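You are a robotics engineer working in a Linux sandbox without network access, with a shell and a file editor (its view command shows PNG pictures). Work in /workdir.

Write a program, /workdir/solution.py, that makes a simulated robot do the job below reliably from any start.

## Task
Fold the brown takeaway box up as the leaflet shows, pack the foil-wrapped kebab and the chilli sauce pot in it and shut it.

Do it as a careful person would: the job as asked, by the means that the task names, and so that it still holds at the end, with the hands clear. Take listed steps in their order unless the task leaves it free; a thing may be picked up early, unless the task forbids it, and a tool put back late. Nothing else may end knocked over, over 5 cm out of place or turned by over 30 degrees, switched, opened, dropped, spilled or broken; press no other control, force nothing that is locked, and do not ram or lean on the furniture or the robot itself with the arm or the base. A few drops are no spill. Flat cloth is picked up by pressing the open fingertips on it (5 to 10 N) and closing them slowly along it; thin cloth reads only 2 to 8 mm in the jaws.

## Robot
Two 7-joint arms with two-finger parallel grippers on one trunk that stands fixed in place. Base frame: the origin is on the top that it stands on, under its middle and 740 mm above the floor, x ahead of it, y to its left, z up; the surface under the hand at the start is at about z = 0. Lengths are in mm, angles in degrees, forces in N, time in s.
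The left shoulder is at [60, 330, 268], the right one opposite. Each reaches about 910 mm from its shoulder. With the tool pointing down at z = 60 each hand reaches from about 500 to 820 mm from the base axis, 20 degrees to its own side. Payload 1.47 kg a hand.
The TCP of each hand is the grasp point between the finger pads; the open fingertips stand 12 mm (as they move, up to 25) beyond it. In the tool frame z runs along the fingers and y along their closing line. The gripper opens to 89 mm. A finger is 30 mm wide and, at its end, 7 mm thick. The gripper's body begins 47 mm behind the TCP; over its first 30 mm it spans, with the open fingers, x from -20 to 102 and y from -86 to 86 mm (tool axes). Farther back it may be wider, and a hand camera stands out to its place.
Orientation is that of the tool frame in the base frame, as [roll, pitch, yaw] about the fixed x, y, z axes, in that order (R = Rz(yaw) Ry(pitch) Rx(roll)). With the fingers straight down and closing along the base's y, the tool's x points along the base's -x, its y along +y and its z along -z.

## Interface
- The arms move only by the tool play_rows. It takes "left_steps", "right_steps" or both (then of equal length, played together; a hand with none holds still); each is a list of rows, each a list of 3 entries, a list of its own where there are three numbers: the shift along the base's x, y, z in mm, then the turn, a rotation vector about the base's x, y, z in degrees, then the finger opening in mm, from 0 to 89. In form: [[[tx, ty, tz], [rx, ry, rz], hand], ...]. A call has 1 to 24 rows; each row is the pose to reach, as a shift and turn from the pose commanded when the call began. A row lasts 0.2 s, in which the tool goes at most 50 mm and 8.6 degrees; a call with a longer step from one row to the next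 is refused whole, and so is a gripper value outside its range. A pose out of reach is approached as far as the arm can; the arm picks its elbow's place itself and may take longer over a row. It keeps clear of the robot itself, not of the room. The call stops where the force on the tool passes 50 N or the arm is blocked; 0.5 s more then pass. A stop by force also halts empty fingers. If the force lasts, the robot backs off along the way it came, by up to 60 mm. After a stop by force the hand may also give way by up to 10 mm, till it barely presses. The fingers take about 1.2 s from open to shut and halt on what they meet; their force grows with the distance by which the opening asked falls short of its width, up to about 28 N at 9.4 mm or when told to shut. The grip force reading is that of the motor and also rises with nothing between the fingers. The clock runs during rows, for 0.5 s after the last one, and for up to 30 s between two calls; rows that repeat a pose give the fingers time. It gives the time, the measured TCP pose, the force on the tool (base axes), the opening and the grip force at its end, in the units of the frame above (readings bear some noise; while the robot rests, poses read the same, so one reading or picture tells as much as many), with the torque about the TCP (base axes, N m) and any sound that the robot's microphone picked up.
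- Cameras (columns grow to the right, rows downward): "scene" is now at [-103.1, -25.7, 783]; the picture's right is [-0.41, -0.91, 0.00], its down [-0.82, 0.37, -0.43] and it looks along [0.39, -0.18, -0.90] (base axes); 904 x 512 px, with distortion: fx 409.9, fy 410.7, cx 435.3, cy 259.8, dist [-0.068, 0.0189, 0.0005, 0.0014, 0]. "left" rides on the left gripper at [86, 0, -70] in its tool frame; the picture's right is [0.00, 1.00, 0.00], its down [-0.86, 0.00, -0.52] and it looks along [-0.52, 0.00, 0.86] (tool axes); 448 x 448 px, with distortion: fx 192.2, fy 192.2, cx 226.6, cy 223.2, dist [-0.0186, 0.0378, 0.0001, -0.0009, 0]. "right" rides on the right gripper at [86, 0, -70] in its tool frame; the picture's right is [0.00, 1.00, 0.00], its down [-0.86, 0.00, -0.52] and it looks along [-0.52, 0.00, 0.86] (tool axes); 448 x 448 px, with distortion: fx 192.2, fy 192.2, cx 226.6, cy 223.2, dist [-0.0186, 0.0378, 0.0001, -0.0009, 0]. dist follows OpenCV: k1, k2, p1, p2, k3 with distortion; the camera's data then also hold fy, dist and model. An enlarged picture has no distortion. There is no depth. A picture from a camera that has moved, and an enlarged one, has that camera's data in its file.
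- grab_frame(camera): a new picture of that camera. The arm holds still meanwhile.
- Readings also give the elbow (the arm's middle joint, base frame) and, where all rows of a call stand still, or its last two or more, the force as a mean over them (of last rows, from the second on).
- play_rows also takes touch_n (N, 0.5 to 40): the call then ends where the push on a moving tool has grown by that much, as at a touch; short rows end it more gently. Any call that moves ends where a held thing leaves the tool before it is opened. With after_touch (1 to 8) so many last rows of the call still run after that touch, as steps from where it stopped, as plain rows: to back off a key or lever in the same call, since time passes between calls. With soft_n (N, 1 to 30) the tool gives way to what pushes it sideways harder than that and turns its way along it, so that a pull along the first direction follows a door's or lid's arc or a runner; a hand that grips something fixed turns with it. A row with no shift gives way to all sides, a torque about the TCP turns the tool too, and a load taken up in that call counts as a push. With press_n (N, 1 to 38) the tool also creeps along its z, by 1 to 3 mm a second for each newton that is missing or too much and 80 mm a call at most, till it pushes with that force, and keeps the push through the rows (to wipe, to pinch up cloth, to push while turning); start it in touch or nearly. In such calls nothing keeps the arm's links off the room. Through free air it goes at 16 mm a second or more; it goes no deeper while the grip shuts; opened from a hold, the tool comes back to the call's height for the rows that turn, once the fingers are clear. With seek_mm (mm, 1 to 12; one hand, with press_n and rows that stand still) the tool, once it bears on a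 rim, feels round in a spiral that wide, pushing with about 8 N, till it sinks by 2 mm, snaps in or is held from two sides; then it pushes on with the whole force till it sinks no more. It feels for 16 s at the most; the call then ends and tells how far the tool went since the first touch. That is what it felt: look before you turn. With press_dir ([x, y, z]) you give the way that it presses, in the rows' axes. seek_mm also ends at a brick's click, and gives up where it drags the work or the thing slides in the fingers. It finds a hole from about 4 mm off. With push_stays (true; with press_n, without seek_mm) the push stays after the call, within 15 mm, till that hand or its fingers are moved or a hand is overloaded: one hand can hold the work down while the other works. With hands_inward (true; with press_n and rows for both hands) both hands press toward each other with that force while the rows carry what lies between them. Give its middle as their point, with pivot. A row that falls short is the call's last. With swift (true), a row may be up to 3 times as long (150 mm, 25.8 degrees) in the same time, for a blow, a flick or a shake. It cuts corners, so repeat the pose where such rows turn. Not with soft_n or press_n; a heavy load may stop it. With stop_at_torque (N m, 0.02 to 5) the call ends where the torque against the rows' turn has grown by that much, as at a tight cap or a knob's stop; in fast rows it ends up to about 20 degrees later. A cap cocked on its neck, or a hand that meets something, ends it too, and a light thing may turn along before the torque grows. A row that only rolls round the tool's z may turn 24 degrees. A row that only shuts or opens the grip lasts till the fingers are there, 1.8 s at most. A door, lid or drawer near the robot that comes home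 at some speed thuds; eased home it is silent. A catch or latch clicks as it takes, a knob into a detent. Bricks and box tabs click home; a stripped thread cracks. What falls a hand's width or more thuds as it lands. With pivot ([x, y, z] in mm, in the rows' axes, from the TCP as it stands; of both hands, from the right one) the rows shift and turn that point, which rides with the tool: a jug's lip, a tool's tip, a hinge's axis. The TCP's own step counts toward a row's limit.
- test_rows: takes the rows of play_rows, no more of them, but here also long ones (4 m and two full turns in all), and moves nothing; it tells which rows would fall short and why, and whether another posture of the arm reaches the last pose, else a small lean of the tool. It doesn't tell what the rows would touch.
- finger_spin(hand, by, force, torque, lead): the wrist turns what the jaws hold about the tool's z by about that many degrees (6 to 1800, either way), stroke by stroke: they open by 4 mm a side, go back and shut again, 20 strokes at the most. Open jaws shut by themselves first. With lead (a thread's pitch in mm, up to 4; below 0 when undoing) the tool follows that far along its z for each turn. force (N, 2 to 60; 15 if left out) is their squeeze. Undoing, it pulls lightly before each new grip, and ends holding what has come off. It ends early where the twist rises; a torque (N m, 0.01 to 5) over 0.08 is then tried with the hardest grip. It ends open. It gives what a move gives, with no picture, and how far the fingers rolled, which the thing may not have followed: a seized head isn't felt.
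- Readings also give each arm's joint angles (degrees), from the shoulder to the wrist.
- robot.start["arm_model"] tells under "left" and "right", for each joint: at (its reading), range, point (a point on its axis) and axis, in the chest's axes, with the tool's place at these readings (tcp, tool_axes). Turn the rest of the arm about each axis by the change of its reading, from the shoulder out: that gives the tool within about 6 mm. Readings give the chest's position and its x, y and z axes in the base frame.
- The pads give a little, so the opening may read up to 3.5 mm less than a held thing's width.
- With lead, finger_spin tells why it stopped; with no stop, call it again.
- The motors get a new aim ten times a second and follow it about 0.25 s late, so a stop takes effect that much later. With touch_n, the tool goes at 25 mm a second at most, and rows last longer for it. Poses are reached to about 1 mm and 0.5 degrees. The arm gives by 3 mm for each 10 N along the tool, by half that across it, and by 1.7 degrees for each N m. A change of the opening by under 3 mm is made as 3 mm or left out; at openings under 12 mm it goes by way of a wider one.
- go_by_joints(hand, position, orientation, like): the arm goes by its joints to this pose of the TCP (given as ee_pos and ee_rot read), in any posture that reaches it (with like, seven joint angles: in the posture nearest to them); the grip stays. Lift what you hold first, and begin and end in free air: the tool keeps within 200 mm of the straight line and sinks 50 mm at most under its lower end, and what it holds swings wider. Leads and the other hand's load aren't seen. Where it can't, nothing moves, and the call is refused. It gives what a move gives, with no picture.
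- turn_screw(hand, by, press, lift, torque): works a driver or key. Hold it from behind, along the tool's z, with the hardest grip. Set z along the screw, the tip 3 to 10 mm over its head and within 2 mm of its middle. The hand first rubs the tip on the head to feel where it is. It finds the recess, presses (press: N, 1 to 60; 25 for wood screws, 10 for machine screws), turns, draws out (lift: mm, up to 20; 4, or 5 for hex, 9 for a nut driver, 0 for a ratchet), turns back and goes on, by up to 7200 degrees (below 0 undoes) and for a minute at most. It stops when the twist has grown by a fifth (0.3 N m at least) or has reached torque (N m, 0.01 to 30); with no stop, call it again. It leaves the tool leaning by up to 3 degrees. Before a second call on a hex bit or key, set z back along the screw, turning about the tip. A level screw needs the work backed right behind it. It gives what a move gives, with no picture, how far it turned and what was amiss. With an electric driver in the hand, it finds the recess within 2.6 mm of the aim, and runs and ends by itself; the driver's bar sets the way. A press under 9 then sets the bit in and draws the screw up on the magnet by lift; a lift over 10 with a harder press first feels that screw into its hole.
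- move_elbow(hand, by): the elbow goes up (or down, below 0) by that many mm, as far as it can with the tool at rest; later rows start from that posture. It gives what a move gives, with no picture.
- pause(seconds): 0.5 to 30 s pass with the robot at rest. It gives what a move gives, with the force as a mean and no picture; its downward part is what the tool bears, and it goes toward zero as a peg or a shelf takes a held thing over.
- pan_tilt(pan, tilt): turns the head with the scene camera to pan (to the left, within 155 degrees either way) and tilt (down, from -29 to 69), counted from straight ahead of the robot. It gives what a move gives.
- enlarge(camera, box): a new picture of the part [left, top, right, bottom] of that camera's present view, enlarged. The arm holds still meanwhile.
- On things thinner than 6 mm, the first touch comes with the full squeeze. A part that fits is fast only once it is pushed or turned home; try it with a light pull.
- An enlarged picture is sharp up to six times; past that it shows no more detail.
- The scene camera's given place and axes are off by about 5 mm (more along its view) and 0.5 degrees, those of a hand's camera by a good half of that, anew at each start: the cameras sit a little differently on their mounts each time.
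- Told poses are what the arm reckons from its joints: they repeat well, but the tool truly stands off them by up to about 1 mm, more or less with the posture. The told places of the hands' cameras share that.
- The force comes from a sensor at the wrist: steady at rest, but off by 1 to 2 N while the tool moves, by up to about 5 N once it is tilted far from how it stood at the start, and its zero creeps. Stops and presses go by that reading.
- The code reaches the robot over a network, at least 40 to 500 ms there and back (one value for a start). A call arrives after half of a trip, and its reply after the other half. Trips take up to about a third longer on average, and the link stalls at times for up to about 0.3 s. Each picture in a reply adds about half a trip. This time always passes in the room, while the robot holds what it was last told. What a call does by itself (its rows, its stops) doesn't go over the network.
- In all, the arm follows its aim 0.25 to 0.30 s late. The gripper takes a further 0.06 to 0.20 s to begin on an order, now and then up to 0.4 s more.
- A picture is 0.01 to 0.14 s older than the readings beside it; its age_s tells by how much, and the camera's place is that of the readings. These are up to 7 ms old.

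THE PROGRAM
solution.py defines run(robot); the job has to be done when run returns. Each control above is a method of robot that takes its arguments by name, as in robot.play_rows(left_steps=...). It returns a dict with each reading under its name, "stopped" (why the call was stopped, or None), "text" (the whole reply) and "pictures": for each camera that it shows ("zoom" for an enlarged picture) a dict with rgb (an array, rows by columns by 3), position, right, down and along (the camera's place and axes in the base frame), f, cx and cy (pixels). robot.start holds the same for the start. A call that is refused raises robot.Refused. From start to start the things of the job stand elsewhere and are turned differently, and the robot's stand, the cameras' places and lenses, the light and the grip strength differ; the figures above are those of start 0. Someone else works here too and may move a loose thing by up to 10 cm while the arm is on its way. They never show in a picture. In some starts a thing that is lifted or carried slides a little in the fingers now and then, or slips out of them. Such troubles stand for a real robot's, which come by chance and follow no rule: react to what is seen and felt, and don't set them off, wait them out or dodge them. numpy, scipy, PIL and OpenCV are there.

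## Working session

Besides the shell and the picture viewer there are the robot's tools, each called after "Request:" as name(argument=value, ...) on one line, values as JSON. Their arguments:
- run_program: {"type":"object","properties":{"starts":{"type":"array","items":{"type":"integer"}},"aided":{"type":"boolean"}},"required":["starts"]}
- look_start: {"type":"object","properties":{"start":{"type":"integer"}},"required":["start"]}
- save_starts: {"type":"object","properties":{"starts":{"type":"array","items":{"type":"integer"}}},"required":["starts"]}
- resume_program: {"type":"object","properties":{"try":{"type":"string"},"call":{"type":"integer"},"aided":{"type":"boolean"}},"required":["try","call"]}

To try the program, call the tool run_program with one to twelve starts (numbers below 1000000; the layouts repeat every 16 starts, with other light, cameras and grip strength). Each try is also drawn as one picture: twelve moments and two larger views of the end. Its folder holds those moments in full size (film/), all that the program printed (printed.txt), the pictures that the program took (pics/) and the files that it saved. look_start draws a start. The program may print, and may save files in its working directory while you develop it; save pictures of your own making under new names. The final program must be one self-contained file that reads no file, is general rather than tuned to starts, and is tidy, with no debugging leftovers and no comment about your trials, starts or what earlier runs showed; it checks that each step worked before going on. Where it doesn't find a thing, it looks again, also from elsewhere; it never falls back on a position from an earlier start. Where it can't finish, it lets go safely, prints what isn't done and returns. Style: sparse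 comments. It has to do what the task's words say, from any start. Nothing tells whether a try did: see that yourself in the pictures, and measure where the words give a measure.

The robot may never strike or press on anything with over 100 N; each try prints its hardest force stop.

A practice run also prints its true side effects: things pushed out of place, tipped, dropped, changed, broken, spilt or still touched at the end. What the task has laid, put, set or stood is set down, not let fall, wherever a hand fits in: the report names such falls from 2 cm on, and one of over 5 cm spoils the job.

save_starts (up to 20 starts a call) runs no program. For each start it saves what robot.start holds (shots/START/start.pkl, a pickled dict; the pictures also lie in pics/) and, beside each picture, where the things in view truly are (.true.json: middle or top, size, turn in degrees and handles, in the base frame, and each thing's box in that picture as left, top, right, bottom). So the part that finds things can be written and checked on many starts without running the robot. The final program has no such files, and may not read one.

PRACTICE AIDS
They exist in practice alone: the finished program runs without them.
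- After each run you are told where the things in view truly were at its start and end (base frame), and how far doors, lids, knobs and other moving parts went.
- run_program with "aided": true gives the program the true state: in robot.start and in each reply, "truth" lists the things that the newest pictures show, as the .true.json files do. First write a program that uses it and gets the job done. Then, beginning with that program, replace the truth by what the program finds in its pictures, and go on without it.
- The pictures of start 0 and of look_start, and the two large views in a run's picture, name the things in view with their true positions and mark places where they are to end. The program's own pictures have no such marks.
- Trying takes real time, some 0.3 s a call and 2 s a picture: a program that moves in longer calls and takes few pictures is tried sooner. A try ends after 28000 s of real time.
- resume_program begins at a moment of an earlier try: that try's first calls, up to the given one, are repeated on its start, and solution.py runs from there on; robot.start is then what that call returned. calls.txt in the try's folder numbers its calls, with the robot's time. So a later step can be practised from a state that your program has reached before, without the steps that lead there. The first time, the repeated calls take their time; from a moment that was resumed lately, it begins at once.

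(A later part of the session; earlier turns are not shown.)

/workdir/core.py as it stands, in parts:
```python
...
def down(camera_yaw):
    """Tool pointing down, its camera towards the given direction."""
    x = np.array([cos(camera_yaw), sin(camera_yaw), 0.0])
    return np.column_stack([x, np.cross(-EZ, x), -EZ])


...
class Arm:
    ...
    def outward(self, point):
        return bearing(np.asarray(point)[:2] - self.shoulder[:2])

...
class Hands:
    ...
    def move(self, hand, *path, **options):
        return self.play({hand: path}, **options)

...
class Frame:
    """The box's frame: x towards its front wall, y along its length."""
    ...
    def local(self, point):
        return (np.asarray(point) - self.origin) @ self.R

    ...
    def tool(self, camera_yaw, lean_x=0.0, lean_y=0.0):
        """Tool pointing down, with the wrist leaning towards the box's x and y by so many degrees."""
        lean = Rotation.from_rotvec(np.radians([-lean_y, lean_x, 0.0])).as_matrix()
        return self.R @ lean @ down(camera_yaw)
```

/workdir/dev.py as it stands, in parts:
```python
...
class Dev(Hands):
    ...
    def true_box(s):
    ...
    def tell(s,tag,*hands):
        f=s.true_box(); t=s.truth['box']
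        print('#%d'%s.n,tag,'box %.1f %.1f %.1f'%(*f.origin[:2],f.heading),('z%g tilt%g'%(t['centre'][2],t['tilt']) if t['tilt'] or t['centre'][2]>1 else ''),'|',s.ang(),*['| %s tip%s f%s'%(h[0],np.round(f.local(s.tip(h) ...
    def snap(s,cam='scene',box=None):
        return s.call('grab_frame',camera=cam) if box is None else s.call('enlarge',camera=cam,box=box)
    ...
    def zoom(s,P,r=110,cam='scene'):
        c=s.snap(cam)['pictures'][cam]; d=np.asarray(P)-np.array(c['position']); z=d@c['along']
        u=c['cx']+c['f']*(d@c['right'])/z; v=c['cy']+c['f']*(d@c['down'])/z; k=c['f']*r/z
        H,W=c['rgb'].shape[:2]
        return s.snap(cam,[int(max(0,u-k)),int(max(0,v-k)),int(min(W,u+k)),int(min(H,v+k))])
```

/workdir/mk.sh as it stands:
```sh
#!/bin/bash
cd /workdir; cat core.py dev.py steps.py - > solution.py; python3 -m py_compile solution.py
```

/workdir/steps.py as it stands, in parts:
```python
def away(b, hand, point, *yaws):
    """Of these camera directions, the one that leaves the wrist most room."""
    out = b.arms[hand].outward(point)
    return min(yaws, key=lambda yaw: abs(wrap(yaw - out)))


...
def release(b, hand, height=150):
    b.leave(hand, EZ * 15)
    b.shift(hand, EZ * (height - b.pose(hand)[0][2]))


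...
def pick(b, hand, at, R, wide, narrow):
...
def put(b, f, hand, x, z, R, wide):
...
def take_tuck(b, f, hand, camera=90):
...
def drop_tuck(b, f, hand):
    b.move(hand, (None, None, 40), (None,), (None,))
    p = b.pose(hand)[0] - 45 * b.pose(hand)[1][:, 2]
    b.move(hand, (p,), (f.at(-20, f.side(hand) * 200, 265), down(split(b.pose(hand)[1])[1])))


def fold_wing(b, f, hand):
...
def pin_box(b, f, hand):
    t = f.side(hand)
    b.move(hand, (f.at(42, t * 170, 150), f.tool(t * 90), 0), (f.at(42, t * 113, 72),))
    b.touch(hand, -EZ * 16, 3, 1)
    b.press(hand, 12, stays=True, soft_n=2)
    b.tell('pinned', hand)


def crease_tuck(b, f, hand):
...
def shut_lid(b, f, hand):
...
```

```bash
cd /workdir && cat steps.py
```

```text
def away(b, hand, point, *yaws):
    """Of these camera directions, the one that leaves the wrist most room."""
    out = b.arms[hand].outward(point)
    return min(yaws, key=lambda yaw: abs(wrap(yaw - out)))


def hold(b, hand, point, R, opening=60, newtons=18, above=90, **options):
    b.move(hand, (point + EZ * above, R, opening), (point + EZ * 10,))
    b.touch(hand, -EZ * 20, 3, 2)
    b.press(hand, newtons, stays=True, **options)


def release(b, hand, height=150):
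    b.leave(hand, EZ * 15)
    b.shift(hand, EZ * (height - b.pose(hand)[0][2]))


def shift_kebab(b, hand, at, yaw, to, to_yaw):
    cam = away(b, hand, at, yaw, yaw + 180)
    b.grip(hand, 75)
    b.swing(hand, np.r_[at[:2], 160], down(cam))
    b.move(hand, (np.r_[at[:2], 4],))
    b.move(hand, (np.r_[at[:2], 4], None, 44), (np.r_[at[:2], 4], None, 33), (None,), (None,), step=5)
    print('grip', b.last[hand + '_grip_width'], b.last[hand + '_finger_force'])
    R = down(away(b, hand, to, to_yaw, to_yaw + 180))
    b.move(hand, (np.r_[at[:2], 12],), (np.r_[to[:2], 12], R), (np.r_[to[:2], 4],), step=20)
    b.move(hand, (None, None, 70), (None,), (None,))
    b.shift(hand, EZ * 150)


def catch_edge(b, hand, start, inward, length):
    """Lifts a flat flap by 12 mm, by the friction of a finger on its edge. Gives the pose where it met the edge."""
    for push in (7, 9, 11):
        b.move(hand, (start + EZ * 30,), (start + EZ * 9,))
        b.touch(hand, -EZ * 15, 2, 1)
        rest = b.force(hand)
        b.touch(hand, inward * 18, 4, 1)
        b.press(hand, push, inward)
        p = b.pose(hand)[0]
        b.move(hand, *[(p + inward * (1 + length - np.sqrt(length ** 2 - z * z)) + EZ * z,) for z in range(2, 13, 2)])
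        print('catch', push, (rest - b.force(hand)) @ inward)
        if (rest - b.force(hand)) @ inward > 2.5:
            return p
    raise Failed("the flap could not be lifted")


def raise_front(b, f, hand):
    s, far = f.side(hand), OTHER[hand]
    b.grip(far, 85)
    b.swing(far, f.at(-28, 0, 160), f.tool(180 - s * 1, -3))
    b.grip(hand, 0)
    b.swing(hand, f.at(139, s * 35, 160), f.tool(s * 90, -1))
    hold(b, far, f.at(-28, 0, 0), None, 85)
    p = f.local(catch_edge(b, hand, f.at(139, s * 35, 0), -f.R[:, 0], WALL))
    b.tell('edge', hand, far)
    hinge = p - [7 + WALL, 0, 0]

    def pad(radius, angle, lean, opening):
        at = hinge + [radius * cos(angle) - opening / 2 * cos(lean), 0, radius * sin(angle) + opening / 2 * sin(lean)]
        return f.at(*at), f.tool(s * 90, lean), opening

    b.move(hand, *[(f.at(*(hinge + [7 + (WALL - 1) * cos(a), 0, (WALL - 1) * sin(a)])),) for a in range(16, 49, 4)], step=8)
    b.tell('arc', hand, far)
    b.move(hand, pad(80, 35, 2.5, 0), pad(85, 22, 10, 0))
    b.sync(hand)
    b.move(hand, pad(80, 22, 20, 55), pad(70, 4, 20, 55))
    b.tell('rest', hand, far)
    b.move(hand, pad(56, 6, 20, 55), *[pad(r, a, 20, 55) for r, a in ((50, 15), (47, 30), (44, 45))], step=5)
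    b.tell('arc2', hand, far)
    b.move(hand, pad(40, 60, 20, 35), pad(35, 67, 20, 14), pad(35, 70, 20, 0), *[(None,)] * 4, step=5)
    b.tell('grip', hand, far)
    assert b.last[hand + '_grip_width'] > 0.3
    release(b, far, 200)


def wall_pose(f, side, y, radius, angle, lean, reach=0.0, lean_y=0.0):
    """The finger's leading corner on the outside of the front (side 1) or back wall."""
    corner = f.at(side * (HALF_X + radius * cos(angle) + sin(angle)), y, 1 + radius * sin(angle) - cos(angle))
    R = f.R @ rot(EY, side * lean) @ rot(EX, -lean_y) @ down(180)
    return corner - side * 15 * R[:, 0] + reach * R[:, 2], R, 0


def overfold_front(b, f, hand, y):
    start = wall_pose(f, 1, y, 68, 22, 12)
    b.move(hand, (start[0] + EZ * 90, start[1], 0), start)
    b.move(hand, *[wall_pose(f, 1, y, 50, a, 12) for a in (35, 50, 65, 80, 95)],
           *[wall_pose(f, 1, y, 50, a, 12 - (a - 95) * 0.2) for a in (110, 120, 130, 140)], step=10)
    b.move(hand, wall_pose(f, 1, y, 50, 153, 2), step=3)
    b.call("pause", seconds=14)
    b.tell('front', hand)
    b.move(hand, *[wall_pose(f, 1, y, 50, a, 5) for a in range(140, 60, -10)], step=10)
    b.shift(hand, EZ * 70)
    b.tell('front done', hand)


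def raise_back(b, f, hand, y):
    ly = f.side(hand) * 20
    start = wall_pose(f, -1, 0, 250, 0, 12, 22, ly)
    b.move(hand, (f.at(-200, 0, 120), start[1], 0), (start[0] + EZ * 70,), start)
    b.touch(hand, f.R[:, 0] * 22, 1.5, 1.5)
    b.tell('tuck', hand)
    r = -f.local(b.tip(hand) - 22 * start[1][:, 2] - 15 * start[1][:, 0])[0] - HALF_X
    print('r', r)
    b.move(hand, *[wall_pose(f, -1, 0, r - 0.5 - min(a, 40) / 10, a, 12 + a / 3, 22, ly * (1 - a / 90)) for a in range(3, 91, 3)], step=15)
    b.tell('90', hand)
    b.move(hand, wall_pose(f, -1, y, 50, 92, 42), step=15)
    b.move(hand, *[wall_pose(f, -1, y, 50, a, 42 - (a - 92) * 0.55) for a in (100, 110, 120, 130, 140, 146, 150, 153, 156)], step=8)
    b.call("pause", seconds=14)
    b.tell('back', hand)
    b.move(hand, *[wall_pose(f, -1, y, 50, a, min(52, 42 - (a - 92) * 0.55)) for a in range(140, 60, -10)], step=10)
    b.tell('back', hand)


def take_front(b, f, hand):
    t = f.side(hand)
    R = f.tool(t * 90)
    b.move(hand, (f.at(68, t * 70, 100), R, 50), (f.at(68, t * 70, 36),))
    b.move(hand, (f.at(HALF_X, t * 70, 36), None, 20), (None, None, 0), *[(None,)] * 4, step=5)
    b.tell('took', hand)
    assert b.last[hand + '_grip_width'] > 0.3


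def drop_front(b, f, hand):
    b.move(hand, (None, None, 40), (None,), (None,))
    b.shift(hand, EZ * 70)


def ear_pose(f, side, t, angle, radius, z, R):
    """The fingertips on the outside of the ear of the front (side 1) or back wall, at the box's end t."""
    normal = f.R @ [side * cos(angle), t * sin(angle), 0]
    gap = 1 + 15 * abs(normal @ R[:, 0]) + 7 * abs(normal @ R[:, 1])
    return f.at(side * (HALF_X - radius * sin(angle)), t * (98.5 + radius * cos(angle)), z) + gap * normal, R, 0


def fold_ears(b, f, hand):
    t = f.side(hand)

    def back(angle, radius=46, z=15):
        return ear_pose(f, -1, t, angle, radius, z, f.tool(t * np.interp(angle, (-10, 110), (140, 25)),
                        np.interp(angle, (0, 90), (-4, 8)), t * np.interp(angle, (60, 150), (28, 12))))

    def front(angle, radius=44, z=13):
        return ear_pose(f, 1, t, angle, radius, z, f.tool(180 + t * np.clip(angle, 0, 130)))

    b.move(hand, (f.at(20, t * 225, 100), f.tool(t * 100, 0, t * 20), 0), (f.at(-100, t * 205, 40), back(-30)[1]), back(-30))
    b.move(hand, *[back(a) for a in range(-15, 151, 15)], back(156), step=10)
    b.call("pause", seconds=12)
    b.tell('back ear', hand)
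    b.move(hand, back(135), back(110), back(80), (f.at(10, t * 140, 30),), (f.at(85, t * 150, 85), f.tool(t * 90)), step=15)
    b.tell('ear', hand)
    b.move(hand, front(-30, 44, 85), front(-30))
    b.move(hand, *[front(a) for a in range(-15, 136, 15)], front(150), step=10)
    b.call("pause", seconds=12)
    b.tell('front ear', hand)
    b.move(hand, front(125), front(100), front(70), front(60, 60, 90), step=15)
    b.tell('ear', hand)


def tilt_front(b, f, hand, angle):
    p, R, _ = b.pose(hand)
    hinge = f.at(HALF_X, 0, 1)
    by = np.degrees(np.arctan2(R[:, 2] @ f.R[:, 0], -R[2, 2])) + 90 - angle
    b.move(hand, *[(hinge + T @ (p - hinge), T @ R) for T in (rot(f.R[:, 1], by * k / 4) for k in range(1, 5))])


def roll_side(b, f, hand):
    t = f.side(hand)

    def inner_finger(x, y, z, lean, opening):
        return f.at(x, t * (y + opening / 2 * cos(lean)), z - opening / 2 * sin(lean)), f.tool(180, 8, t * lean), opening

    def under(angle, radius=123.0, lean=28):
        x = np.interp(angle, (3, 25), (-25, 38))
        y, z = 101 + radius * cos(angle), 1 + radius * sin(angle)
        return inner_finger(x, y + 13 * cos(lean) - 20 * sin(lean), z - 13 * sin(lean) - 20 * cos(lean), lean, 0)

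    def over(angle, lean=25, radius=42):
        gap = 1 + max(0, 8.5 * cos(angle + lean))
        y, z = 99 - radius * sin(angle) + gap * cos(angle), 62 + radius * cos(angle) + gap * sin(angle)
        return inner_finger(38, y, z, lean, (102.5 - y) / cos(lean) if angle >= 90 else 50)

    start = under(0, 140)
    b.move(hand, (f.at(50, t * 250, 110), start[1], 0), (start[0] + EZ * 50,), start)
    b.move(hand, *[under(a, 121) for a in range(0, 91, 5)], step=12)
    b.tell('upright', hand)
    b.move(hand, *[over(a, np.interp(a, (90, 160), (25, 0))) for a in (0, 10, 20, 35, 50, 65, 80, *range(90, 161, 10))], step=8)
    b.tell('rolled', hand)
    b.move(hand, (f.at(38, t * 98.5, 22), None, 0), *[(None,)] * 4, step=30)
    b.tell('shut', hand); print(b.last[hand + '_grip_width'], b.last[hand + '_finger_force'])
    b.move(hand, (None, None, 40), (None,), (None,))
    b.move(hand, (f.at(45, t * 98.5, 80),), (f.at(45, t * 98.5, 80), f.tool(t * 90), 0), (f.at(10, t * 98, 70),))
    b.touch(hand, -EZ * 15, 3, 1)
    b.press(hand, 10)
    b.tell('pressed', hand)
    b.leave(hand, EZ * 30)


def carry(b, hand, f, frames):
    p, R, _ = b.pose(hand)
    local, tool = f.local(p), f.R.T @ R
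    b.move(hand, *[(g.at(*local), g.R @ tool) for g in frames], step=15, turn=5)
    return frames[-1]



def swap(b, f, hand):
    take_front(b, f, hand)
    drop_front(b, f, OTHER[hand])
    b.shift(OTHER[hand], -f.side(hand) * 60 * f.R[:, 1])


def pick(b, hand, at, R, wide, narrow):
    b.grip(hand, wide)
    b.swing(hand, np.r_[at[:2], 150], R)
    b.move(hand, (at + EZ * 45,), step=30)
    b.move(hand, (at,), step=10)
    b.move(hand, (at, None, narrow + 7), (at, None, narrow), (None,), (None,), (None,), step=5)
    print('grip', b.last[hand + '_grip_width'], b.last[hand + '_finger_force'])
    b.shift(hand, EZ * 100, step=15, loaded=True)
    b.call('pause', seconds=0.5)
    print('lifted', b.last[hand + '_grip_width'], b.last[hand + '_finger_force'], b.force(hand)); b.q(hand)


def put(b, f, hand, x, z, R, wide):
    t = f.side(hand)
    b.move(hand, (f.at(-10, t * 270, 100), R), (f.at(max(x, 10), t * 150, 100),), (f.at(x, 0, 95),), step=20, turn=6, loaded=True)
    b.move(hand, (f.at(x, 0, z + 10),), step=15, loaded=True)
    print(b.touch(hand, -EZ * 16, 1.5, 1), b.tip(hand)[2] - z); b.q(hand)
    b.move(hand, (None, None, wide), (None,), (None,))
    b.move(hand, (f.at(x, 0, 90),), (f.at(15, t * 100, 100),), (f.at(15, t * 230, 130),), step=20)


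LID, TUCK = 123.5, 55.0


def lid_point(f, y, lid, fold=0.0, along=0.0):
    """A point of the tuck flap, with the lid raised by so many degrees."""
    return f.at(-HALF_X + LID * cos(lid) + along * cos(lid - fold), y, WALL + 1 + LID * sin(lid) + along * sin(lid - fold))


def take_tuck(b, f, hand, camera=90):
    t = f.side(hand)
    at = lid_point(f, t * 58, 91, 0, 30)
    b.move(hand, (f.at(0, t * 220, 265), f.tool(t * camera), 60), (at + EZ * 50,), (at,))
    b.move(hand, (None, None, 20), (None, None, 0), *[(None,)] * 4, step=5)
    b.tell('took', hand)
    assert b.last[hand + '_grip_width'] > 0.3


def drop_tuck(b, f, hand):
    b.move(hand, (None, None, 40), (None,), (None,))
    p = b.pose(hand)[0] - 45 * b.pose(hand)[1][:, 2]
    b.move(hand, (p,), (f.at(-20, f.side(hand) * 200, 265), down(split(b.pose(hand)[1])[1])))


def fold_wing(b, f, hand):
    t = f.side(hand)

    def wing(angle, radius=40):
        R = f.tool(t * np.interp(angle, (-10, 110), (125, 52)), np.interp(angle, (0, 110), (0, 14)), t * 17)
        p, *rest = ear_pose(f, -1, t, angle, radius, 150, R)
        return p + f.R @ [-2, -t * 5.5, 0], *rest

    b.move(hand, (f.at(-20, t * 200, 230), wing(-30)[1], 0), (f.at(-105, t * 185, 200),), wing(-30))
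    b.move(hand, *[wing(a) for a in range(-15, 151, 15)], wing(158), step=10)
    b.call("pause", seconds=12)
    b.tell('wing', hand)
    b.move(hand, wing(135), wing(110), wing(75), (f.at(-10, t * 170, 200),), step=15)
    b.tell('wing', hand)


def pin_box(b, f, hand):
    t = f.side(hand)
    b.move(hand, (f.at(42, t * 170, 150), f.tool(t * 90), 0), (f.at(42, t * 113, 72),))
    b.touch(hand, -EZ * 16, 3, 1)
    b.press(hand, 12, stays=True, soft_n=2)
    b.tell('pinned', hand)


def crease_tuck(b, f, hand):
    t = f.side(hand)

    def held(lid, fold):
        return lid_point(f, t * 58, lid, fold, 30), f.tool(-t * 90, 90 - lid + fold)

    b.move(hand, *[held(91 + 30 * k, 93 * k) for k in np.linspace(0, 1, 13)[1:]], step=10)
    b.call("pause", seconds=12)
    b.tell('tuck', hand); b.q(hand)
    b.move(hand, *[held(121 - 31 * k, 93 - 41 * k) for k in np.linspace(0, 1, 7)[1:]], step=10)
    drop_tuck(b, f, hand)
    b.tell('tuck', hand)


def straddle(f, y, R, lid, depth, front):
    """Open fingers over the tuck's crease: the rear tip on the lid, so far below it; the front one so far ahead of it."""
    rear = (depth * cos(lid) + 1) / sin(lid)
    return lid_point(f, y, lid) + f.R @ [(front - rear) / 2, 0, -depth], R, front + rear


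def shut_lid(b, f, hand):
    t = f.side(hand)
    y, R = t * 25, f.tool(t * 90)

    def wide(lid, depth):
        return straddle(f, y, R, lid, depth, 88 - (depth * cos(lid) + 1) / sin(lid))

    def fold(lid, angle, radius):
        return straddle(f, y, R, lid, radius * sin(angle - lid), radius * cos(angle - lid) + 1)

    b.move(hand, (wide(104, 15)[0] + EZ * 80, R, 88), wide(104, 15), step=20)
    for ls in ((96, 88, 80, 72), (64, 56), (48,)):
        b.move(hand, *[wide(a, 15) for a in ls], step=10); b.tell('lid %d' % ls[-1], hand)
    b.move(hand, wide(40, 9), straddle(f, y, R, 40, 7, 44), step=8); b.tell('over', hand)
    b.move(hand, fold(40, 62, 43), fold(40, 75, 41), fold(39, 90, 38), step=6); b.tell('90', hand)
    b.move(hand, fold(37, 102, 35), fold(33, 109, 32), step=6); b.tell('109', hand)
    b.move(hand, fold(28, 110, 30), fold(24, 110, 28), fold(20, 108, 25), step=4); b.tell('in', hand)
    b.move(hand, fold(15, 104, 19), fold(10, 100, 13), step=4); b.tell('10', hand)
    b.move(hand, (f.at(35, y, 90), None, 30), step=10); b.tell('free', hand)
    b.move(hand, (None, None, 0), (f.at(40, y, 84),), step=10)
    b.touch(hand, -EZ * 30, 5, 1.5); b.tell('down', hand)
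    b.call("pause", seconds=12)
    b.leave(hand, EZ * 40); b.tell('up', hand)
```

```bash
cd /workdir && sed -n '/^def run/,$p' runs/037_start1/solution.py; echo ------; sed -n '/^def run/,$p' runs/038_start1/solution.py; echo -----; sed -n '/^def run/,$p' solution.py; cat /tmp/a.py | head -60
```

```text
def run(robot):
    b=Dev(robot); f=b.true_box(); L='left'; R='right'
    b.opening[L]=80; b.opening[R]=0
    b.move(L,(f.at(30,-120,130),))
    f=carry(b,R,f,[Frame(345,0,180)])
    swap(b,f,L)
    f=carry(b,L,f,[Frame(345,30,195)])
    b.skip=('left',)
    roll_side(b,f,R)
    b.move(R,(f.at(30,200,130),))
    f=carry(b,L,f,[Frame(300,0,180)])
    drop_front(b,f,L)
    b.skip=()
    b.move(L,(np.array([280,380,200]),))
    b.tell('box')
    b.zoom([213,473,14],60); b.zoom([213,473,14],50,'left')
    k=b.truth['foil-wrapped kebab']; at=np.r_[k['centre'][:2],4]
    pick(b,R,at,down(away(b,R,at,k['yaw'],k['yaw']+180)),70,36)
    to=f.at(22,0,5.8)
    put(b,R,to,down(away(b,R,to,f.heading+90,f.heading-90)),50)
    b.move(R,(f.at(30,220,150),))
    at=np.array([213,473,8.]); out=b.arms[L].outward(at)
    g=Frame(213,473,out)
    pick(b,L,at,g.tool(0,12),62,43)
    b.move(L,(np.array([300,250,120]),Frame(0,0,-40).tool(0,12)),step=20,loaded=True)
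    put(b,L,f.at(-28.5,0,9.8),f.tool(0,12),60)
    b.move(L,(f.at(60,-220,150),f.tool(180)))
    b.zoom(f.at(0,0,30),150)
    print(b.truth['chilli sauce pot'],b.truth['foil-wrapped kebab']); b.tell('end')
------
def run(robot):
    b=Dev(robot); R='right'
    g=Frame(0,0,0); T=g.tool(90,0,-89.9)
    b.swing(R,np.array([300,-250,380.]),down(90))
    b.move(R,(np.array([290,-60,380.]),T))
    for op in (0,40,52,88):
        b.grip(R,op); b.move(R,*[(None,)]*5)
        p,Rr=b.measured(R); r=b.zoom(p-40*Rr[:,2],110)
        print(op,p.tolist(),Rr.round(4).tolist())
-----
def run(robot):
    b=Dev(robot); R='right'
    g=Frame(0,0,0); T=g.tool(90,0,-89.9)
    b.swing(R,np.array([300,-250,380.]),down(90))
    b.move(R,(np.array([290,-60,380.]),T))
    for op in (0,40,52,88):
        b.grip(R,op); b.move(R,*[(None,)]*5)
        p,Rr=b.measured(R); r=b.zoom(p-40*Rr[:,2],110)
        print(op,p.tolist(),Rr.round(4).tolist())
exec(open('/workdir/coll.py').read())
f=Frame(265,0,180); b=Dry(f,panels(back=89,fe=(90,90),be=(90,90),outer=(90,90),top=(90,90),inner=(90,90)),names=('lid','wing','tuck','front','inner'))
L,R='left','right'
b.put(L,np.array([213,473,110.]),Frame(0,0,43).tool(0,12),43); b.put(R,np.array([290,-340,104.]),down(-90),36)
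put(b,f,R,15,13.8,down(-90),47)
put(b,f,L,-33,16.8,f.tool(0,10),60)
print('take'); take_tuck(b,f,L); fold_wing(b,f,R)
b.P.update({k:v for k,v in panels(back=89,wing=(0,90)).items() if k=='wing+'})
take_tuck(b,f,R); drop_tuck(b,f,L); fold_wing(b,f,L)
b.P.update({k:v for k,v in panels(back=89,wing=(90,90)).items() if k=='wing-'})
pin_box(b,f,L); drop_tuck(b,f,R); take_tuck(b,f,R,-90); b.names=('front',); crease_tuck(b,f,R); shut_lid(b,f,R)
```

```bash
cd /workdir && ./mk.sh <<'EOF'
def run(robot):
    b=Dev(robot); f=b.true_box(); L='left'; R='right'
    b.tell('start')
    k=b.truth['foil-wrapped kebab']; at=np.r_[k['centre'][:2],12]
    pick(b,R,at,down(away(b,R,at,k['yaw'],k['yaw']+180)),70,36)
    to=f.at(15,0,0)
    put(b,f,R,15,13.8,down(-90),47)
    b.snap(); f=b.true_box(); b.tell('kebab')
    at=np.array([213,473,15.]); out=b.arms[L].outward(at)
    g=Frame(213,473,out)
    pick(b,L,at,g.tool(0,10),62,43)
    put(b,f,L,-33,16.8,f.tool(0,10),60)
    b.zoom(f.at(0,0,30),150)
    f=b.true_box()
    print(f.local(b.truth['chilli sauce pot']['centre']),f.local(b.truth['foil-wrapped kebab']['centre'])); b.tell('packed')
    b.skip=('wall top','inner','outer','ear')
    take_tuck(b,f,L); fold_wing(b,f,R); b.snap(); b.tell('w1')
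    take_tuck(b,f,R); drop_tuck(b,f,L); fold_wing(b,f,L); b.snap(); b.tell('w2')
EOF
grep -n "def tell" -A3 dev.py | head -5
```

```text
27:    def tell(s,tag,*hands):
28-        f=s.true_box(); t=s.truth['box']
29-        print('#%d'%s.n,tag,'box %.1f %.1f %.1f'%(*f.origin[:2],f.heading),('z%g tilt%g'%(t['centre'][2],t['tilt']) if t['tilt'] or t['centre'][2]>1 else ''),'|',s.ang(),*['| %s tip%s f%s'%(h[0],np.round(f.local(s.tip(h)),1).tolist(),np.round(s.force(h)@f.R,1).tolist()) for h in hands])
30-    def snap(s,cam='scene',box=None):
```

Request:
resume_program(try="037_start1", call=140, aided=true)

```text
start 1: the program ran to its end; ended at 527 s after 49 calls; force stops 0; side effects: tk box flap is still touched; picture: runs/039_start1/film.png
truly, at the start (base frame, mm): brown takeaway box middle [207.0, 136.0, 1.0], turned 91.0 degrees; foil-wrapped kebab middle [280.0, -190.0, 15.0], turned 116.0 degrees; brown takeaway box inside top [203.0, 136.0, 2.0], turned 91.0 degrees; chilli sauce pot middle [213.0, 473.0, 14.0], turned -95.0 degrees; pickle pot middle [85.0, 490.0, 14.0], turned 90.0 degrees; brown takeaway box left front ear middle [302.0, 12.0, 1.0], turned to -0.0 degrees (shut 90.0, open 0.0); brown takeaway box front wall middle [300.0, 139.0, 1.0], turned to 0.0 degrees (shut 90.0, open 0.0); brown takeaway box left outer wall middle [210.0, 6.0, 1.0], turned to 0.0 degrees (shut 90.0, open 0.0); brown takeaway box left wall top middle [211.0, -27.0, 1.0], turned to 0.0 degrees (shut 90.0, open 0.0); garlic sauce pot middle [285.0, 490.0, 14.0], turned 90.0 degrees; brown takeaway box left inner wall middle [212.0, -59.0, 1.0], turned to 0.0 degrees (shut 90.0, open 0.0); brown takeaway box right front ear middle [295.0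, 266.0, 1.0], turned to -0.0 degrees (shut 90.0, open 0.0); brown takeaway box right outer wall middle [203.0, 267.0, 1.0], turned to 0.0 degrees (shut 90.0, open 0.0); brown takeaway box left back ear middle [118.0, 7.0, 1.0], turned to 0.0 degrees (shut 90.0, open 0.0); brown takeaway box back wall middle [113.0, 134.0, 1.0], turned to -0.0 degrees (shut 90.0, open 0.0); brown takeaway box right wall top middle [203.0, 300.0, 1.0], turned to 0.0 degrees (shut 90.0, open 0.0)
truly, at the end (base frame, mm): brown takeaway box middle [297.0, 0.0, 1.0], turned -90.0 degrees; foil-wrapped kebab middle [283.0, 0.0, 17.0], turned -90.0 degrees; brown takeaway box inside top [301.0, 0.0, 2.0], turned -90.0 degrees; chilli sauce pot middle [327.0, 0.0, 16.0], turned 43.0 degrees; brown takeaway box tuck flap middle [365.0, 0.0, 213.0], turned to 2.0 degrees (shut 90.0, open 0.0); brown takeaway box right lid wing middle [341.0, -91.0, 126.0], turned to 93.0 degrees (shut 90.0, open 0.0); brown takeaway box lid middle [363.0, 0.0, 123.0], turned to -1.4 degrees (shut 90.0, open 0.0); brown takeaway box left lid wing middle [340.0, 91.0, 126.0], turned to 94.0 degrees (shut 90.0, open 0.0); brown takeaway box left wall top middle [297.0, 98.0, 61.0], turned to 88.6 degrees (shut 90.0, open 0.0); brown takeaway box right wall top middle [297.0, -99.0, 61.0], turned to 88.9 degrees (shut 90.0, open 0.0); brown takeaway box left outer wall middle [297.0, 101.0, 31.0], turned to 89.6 degrees (shut 90.0, open 0.0); brown takeaway box left inner wall middle [297.0, 96.0, 32.0], turned to 90.7 degrees (shut 90.0, open 0.0); brown takeaway box left front ear middle [261.0, 98.0, 30.0], turned to 89.6 degrees (shut 90.0, open 0.0); brown takeaway box right back ear middle [333.0, -99.0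, 30.0], turned to 89.6 degrees (shut 90.0, open 0.0); brown takeaway box back wall middle [361.0, 0.0, 31.0], turned to 89.4 degrees (shut 90.0, open 0.0); brown takeaway box right inner wall middle [297.0, -96.0, 32.0], turned to 90.4 degrees (shut 90.0, open 0.0)
truly, parts that move: brown takeaway box left front ear turns from 90 (shut) to 0 (open) degrees: -0 at the start, -0 to 89.6 on the way, 89.6 at the end; brown takeaway box front wall turns from 90 (shut) to 0 (open) degrees: 0 at the start, 0 to 89.9 on the way, 89.9 at the end; brown takeaway box left outer wall turns from 90 (shut) to 0 (open) degrees: 0 at the start, 0 to 89.6 on the way, 89.6 at the end; brown takeaway box left wall top turns from 90 (shut) to 0 (open) degrees: 0 at the start, 0 to 88.6 on the way, 88.6 at the end; brown takeaway box left inner wall turns from 90 (shut) to 0 (open) degrees: 0 at the start, 0 to 90.7 on the way, 90.7 at the end; brown takeaway box right front ear turns from 90 (shut) to 0 (open) degrees: -0 at the start, -0 to 89.6 on the way, 89.6 at the end; brown takeaway box right outer wall turns from 90 (shut) to 0 (open) degrees: 0 at the start, 0 to 89.6 on the way, 89.6 at the end; brown takeaway box left back ear turns from 90 (shut) to 0 (open) degrees: 0 at the start, 0 to 0 on the way, 0 at the end
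#0 start box 300.3 -0.0 -180.1  | back=89 front=90 Rbackear=90 Rfrontear=90 Rinner=90 Router=90 Rwalltop=89
grip 39.2 7.6
lifted 39.2 8.0 [-0.3 -0.1 -1.5]
   q right [-4.4, -44.9, 2.0, 169.2, 1.9, 55.8, 85.9]
True 2.7900966072187217
   q right [13.8, 10.6, 40.4, 143.0, -13.8, 29.8, 155.6]
#13 kebab box 300.3 -0.0 -180.1  | back=89 front=90 Rbackear=90 Rfrontear=90 Rinner=90 Router=90 Rwalltop=89
grip 46.9 8.2
lifted 46.9 8.3 [ 0.5  0.2 -0.2]
   q left [-42.8, -38.7, -0.3, 164.1, -0.1, 64.7, 0.1]
True -2.3566558340420443
   q left [49.3, 10.2, 2.5, 142.9, -23.0, 22.2, -107.2]
[-3.10000000e+01  3.79640508e-15  1.60000000e+01] [ 1.40000000e+01 -1.71450552e-15  1.70000000e+01]
#29 packed box 300.0 0.0 -180.0  | Lfrontear=90 Linner=91 Louter=90 Lwalltop=89 Rbackear=90 Rfrontear=90 Rinner=90 Router=90 Rwalltop=89
#33 took box 300.2 0.0 -180.1  | back=89 | l tip[-66.2, -58.1, 215.2] f[-0.2, 0.2, 0.5]
#37 wing box 298.4 0.5 -180.3  | back=89 front=90 Rlidwing=156 tuckflap=2 | r tip[-36.6, 62.3, 149.8] f[0.7, 0.7, -0.1]
#38 wing box 298.2 0.0 -180.1  | back=89 Rlidwing=93 tuckflap=2 | r tip[-11.2, 170.0, 200.2] f[0.3, 0.1, -0.2]
#39 w1 box 298.2 0.0 -180.1  | back=89 Rlidwing=93 tuckflap=2
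#41 took box 298.4 0.1 -180.2  | back=89 Rlidwing=93 tuckflap=2 | r tip[-67.5, 57.9, 214.5] f[-1.4, 0.4, -0.3]
#47 wing box 296.7 -0.2 -180.1  | back=89 front=90 Llidwing=157 Rlidwing=93 tuckflap=2 | l tip[-38.3, -62.2, 150.4] f[0.2, -0.6, 0.3]
#48 wing box 296.8 0.0 -180.1  | back=89 Llidwing=94 Rlidwing=93 tuckflap=2 | l tip[-12.8, -170.0, 200.5] f[-0.5, -0.2, 0.6]
#49 w2 box 296.8 0.0 -180.1  | back=89 Llidwing=94 Rlidwing=93 tuckflap=2
```

View /workdir/runs/039_start1/film.png

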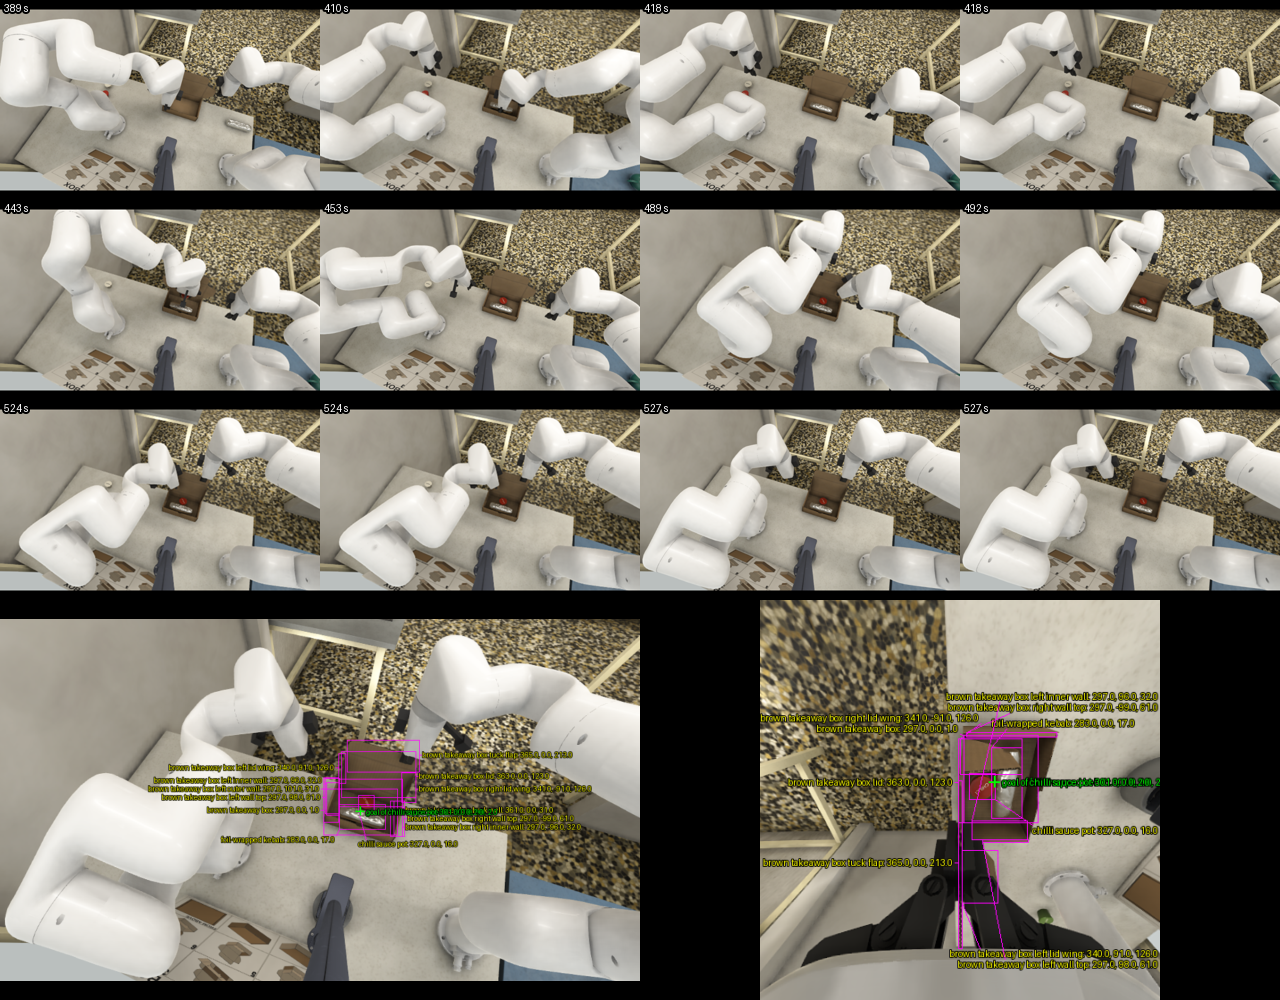

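```bash
cd /workdir && tail -5 runs/039_start1/calls.txt; ls runs/039_start1/pics | tail
```

```text
185 508.2 s play_rows
186 511.1 s play_rows
187 523.7 s pause
188 526.9 s play_rows
189 527.0 s grab_frame
197_scene.json
197_scene.png
213_scene.json
213_scene.png
214_zoom.json
214_zoom.png
225_scene.json
225_scene.png
236_scene.json
236_scene.png
```

```bash
cd /workdir && ./mk.sh <<'EOF'
def run(robot):
    b=Dev(robot); f=b.true_box(); L='left'; R='right'
    b.opening[R]=0; b.opening[L]=0
    b.skip=('wall top','inner','outer','ear')
    pin_box(b,f,L); drop_tuck(b,f,R); take_tuck(b,f,R,-90); crease_tuck(b,f,R); b.snap(); b.tell('creased')
    shut_lid(b,f,R); b.snap(); b.tell('shut')
    release(b,L); b.move(L,(f.at(42,-250,150),)); b.move(R,(f.at(42,250,150),)); b.zoom(f.at(0,0,30),150); b.tell('end')
EOF
```

```text
(no output)
```

Request:
resume_program(try="039_start1", call=189, aided=true)

```text
start 1: the program ran to its end; ended at 620 s after 37 calls; force stops 0; side effects: tk box lid is still touched; tk box flap is still touched; picture: runs/040_start1/film.png
truly, at the start (base frame, mm): brown takeaway box middle [207.0, 136.0, 1.0], turned 91.0 degrees; foil-wrapped kebab middle [280.0, -190.0, 15.0], turned 116.0 degrees; brown takeaway box inside top [203.0, 136.0, 2.0], turned 91.0 degrees; chilli sauce pot middle [213.0, 473.0, 14.0], turned -95.0 degrees; pickle pot middle [85.0, 490.0, 14.0], turned 90.0 degrees; brown takeaway box left front ear middle [302.0, 12.0, 1.0], turned to -0.0 degrees (shut 90.0, open 0.0); brown takeaway box front wall middle [300.0, 139.0, 1.0], turned to 0.0 degrees (shut 90.0, open 0.0); brown takeaway box left outer wall middle [210.0, 6.0, 1.0], turned to 0.0 degrees (shut 90.0,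 open 0.0); brown takeaway box left wall top middle [211.0, -27.0, 1.0], turned to 0.0 degrees (shut 90.0, open 0.0); garlic sauce pot middle [285.0, 490.0, 14.0], turned 90.0 degrees; brown takeaway box left inner wall middle [212.0, -59.0, 1.0], turned to 0.0 degrees (shut 90.0, open 0.0); brown takeaway box right front ear middle [295.0, 266.0, 1.0], turned to -0.0 degrees (shut 90.0, open 0.0); brown takeaway box right outer wall middle [203.0, 267.0, 1.0], turned to 0.0 degrees (shut 90.0, open 0.0); brown takeaway box left back ear middle [118.0, 7.0, 1.0], turned to 0.0 degrees (shut 90.0, open 0.0); brown takeaway box back wall middle [113.0, 134.0, 1.0], turned to -0.0 degrees (shut 90.0, open 0.0); brown takeaway box right wall top middle [203.0, 300.0, 1.0], turned to 0.0 degrees (shut 90.0, open 0.0)
truly, at the end (base frame, mm): brown takeaway box middle [274.0, -224.0, 1.0], turned -91.0 degrees; foil-wrapped kebab middle [260.0, -223.0, 17.0], turned -91.0 degrees; brown takeaway box inside top [278.0, -224.0, 2.0], turned -91.0 degrees; chilli sauce pot middle [306.0, -224.0, 16.0], turned 41.0 degrees; brown takeaway box tuck flap middle [258.0, -223.0, 183.0], turned to -39.3 degrees (shut 90.0, open 0.0); brown takeaway box lid middle [298.0, -224.0, 109.0], turned to 40.5 degrees (shut 90.0, open 0.0); brown takeaway box right lid wing middle [278.0, -315.0, 96.0], turned to 92.9 degrees (shut 90.0, open 0.0); brown takeaway box right wall top middle [273.0, -322.0, 61.0], turned to 89.0 degrees (shut 90.0, open 0.0); brown takeaway box left lid wing middle [281.0, -132.0, 96.0], turned to 93.3 degrees (shut 90.0, open 0.0); brown takeaway box front wall middle [211.0, -222.0, 31.0], turned to 89.9 degrees (shut 90.0, open 0.0); brown takeaway box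 right inner wall middle [273.0, -319.0, 32.0], turned to 90.3 degrees (shut 90.0, open 0.0); brown takeaway box right outer wall middle [273.0, -325.0, 31.0], turned to 89.6 degrees (shut 90.0, open 0.0); brown takeaway box right front ear middle [238.0, -322.0, 30.0], turned to 89.6 degrees (shut 90.0, open 0.0); brown takeaway box back wall middle [338.0, -225.0, 31.0], turned to 89.6 degrees (shut 90.0, open 0.0); brown takeaway box left wall top middle [276.0, -125.0, 61.0], turned to 90.0 degrees (shut 90.0, open 0.0); brown takeaway box right back ear middle [308.0, -323.0, 30.0], turned to 89.6 degrees (shut 90.0, open 0.0)
truly, parts that move: brown takeaway box left front ear turns from 90 (shut) to 0 (open) degrees: -0 at the start, -0 to -0 on the way, -0 at the end; brown takeaway box front wall turns from 90 (shut) to 0 (open) degrees: 0 at the start, 0 to 89.9 on the way, 89.9 at the end; brown takeaway box left outer wall turns from 90 (shut) to 0 (open) degrees: 0 at the start, 0 to 90.4 on the way, 89.6 at the end; brown takeaway box left wall top turns from 90 (shut) to 0 (open) degrees: 0 at the start, 0 to 90 on the way, 90 at the end; brown takeaway box left inner wall turns from 90 (shut) to 0 (open) degrees: 0 at the start, 0 to 90.7 on the way, 89.3 at the end; brown takeaway box right front ear turns from 90 (shut) to 0 (open) degrees: -0 at the start, -0 to 89.6 on the way, 89.6 at the end; brown takeaway box right outer wall turns from 90 (shut) to 0 (open) degrees: 0 at the start, 0 to 89.6 on the way, 89.6 at the end; brown takeaway box left back ear turns from 90 (shut) to 0 (open) degrees: 0 at the start, 0 to 0 on the way, 0 at the end
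#3 pinned box 297.8 -0.5 -179.9  | back=90 front=90 Llidwing=93 Rlidwing=93 tuckflap=2 | l tip[42.3, -111.8, 62.2] f[-1.3, -0.3, 8.9]
#8 took box 297.8 -0.7 -179.9  | back=90 front=90 Llidwing=93 Rlidwing=93 | r tip[-66.1, 57.3, 214.7] f[0.2, 0.1, 0.0]
#10 tuck box 297.7 -0.7 -179.6  | back=87 front=90 Llidwing=93 lid=-26 Rlidwing=93 tuckflap=91 | r tip[-101.0, 57.3, 183.6] f[-0.5, 1.0, 3.7]
   q right [47.9, -17.4, 11.3, 156.1, -91.3, 46.2, 42.6]
#13 tuck box 297.6 -1.0 -179.8  | back=91 front=90 Llidwing=93 lid=-8 Rlidwing=93 tuckflap=53 | r tip[-19.6, 198.9, 265.1] f[0.2, -0.0, -0.2]
#14 creased box 297.6 -1.0 -179.8  | back=91 front=90 Llidwing=93 lid=-8 Rlidwing=93 tuckflap=53
#17 lid 72 box 297.4 -1.0 -179.8  | back=91 front=90 Llidwing=93 lid=16 Rlidwing=93 tuckflap=52 | r tip[12.1, 24.7, 163.7] f[-1.4, 0.4, 1.0]
#18 lid 56 box 295.9 -1.7 -181.7  | front=90 Llidwing=93 lid=30 Rlidwing=93 tuckflap=10 | r tip[32.6, 25.1, 151.5] f[-6.5, 1.9, 4.3]
#19 lid 48 box 294.4 -1.9 -182.5  | front=90 Llidwing=93 lid=30 Rlidwing=93 tuckflap=9 | r tip[35.4, 24.8, 150.1] f[-13.9, 9.1, 21.2]
#20 over box 287.3 -4.1 -186.5  | front=90 Llidwing=93 lid=40 Rlidwing=93 tuckflap=-30 | r tip[31.2, 24.4, 140.2] f[-7.0, 1.4, 11.4]
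#21 90 box 287.2 -4.0 -186.5  | back=91 front=90 Llidwing=93 lid=55 Rlidwing=93 tuckflap=-89 | r tip[13.0, 23.3, 109.5] f[0.8, 3.1, 2.1]
#22 109 box 292.1 -2.6 -184.0  | front=90 Llidwing=93 lid=65 Rlidwing=93 tuckflap=-95 | r tip[13.3, 23.5, 98.4] f[4.1, 1.3, 3.9]
#23 in box 294.4 -2.4 -183.1  | front=90 Llidwing=93 lid=74 Rlidwing=93 tuckflap=-113 | r tip[14.8, 23.2, 79.7] f[4.3, -0.3, 3.0]
#24 10 box 294.9 -2.3 -182.9  | front=90 Llidwing=93 lid=75 Rlidwing=93 tuckflap=-122 | r tip[14.5, 23.4, 71.5] f[2.8, 0.1, 5.3]
#25 free box 294.9 -2.3 -182.9  | front=90 Llidwing=93 lid=64 Rlidwing=93 tuckflap=-86 | r tip[30.3, 25.3, 93.2] f[1.9, 4.3, 8.0]
#27 down box 297.6 -0.6 -181.4  | front=90 Llidwing=93 lid=86 Rlidwing=93 tuckflap=-81 | r tip[37.6, 25.5, 74.6] f[3.3, 3.3, 6.1]
   [29] stopped in row 4 (right hand): the held thing left the tool; the commanded pose is now the measured one
#30 up box 300.1 -0.7 -180.0  | front=90 Llidwing=93 lid=67 Rlidwing=93 tuckflap=-70 | r tip[43.3, 25.9, 111.3] f[2.9, -2.1, -5.3]
#31 shut box 300.1 -1.0 -180.0  | front=90 Llidwing=93 lid=67 Rlidwing=93 tuckflap=-70
#37 end box 274.5 -223.5 -181.1  | back=90 front=90 Llidwing=93 lid=40 Rlidwing=93 tuckflap=-39
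```

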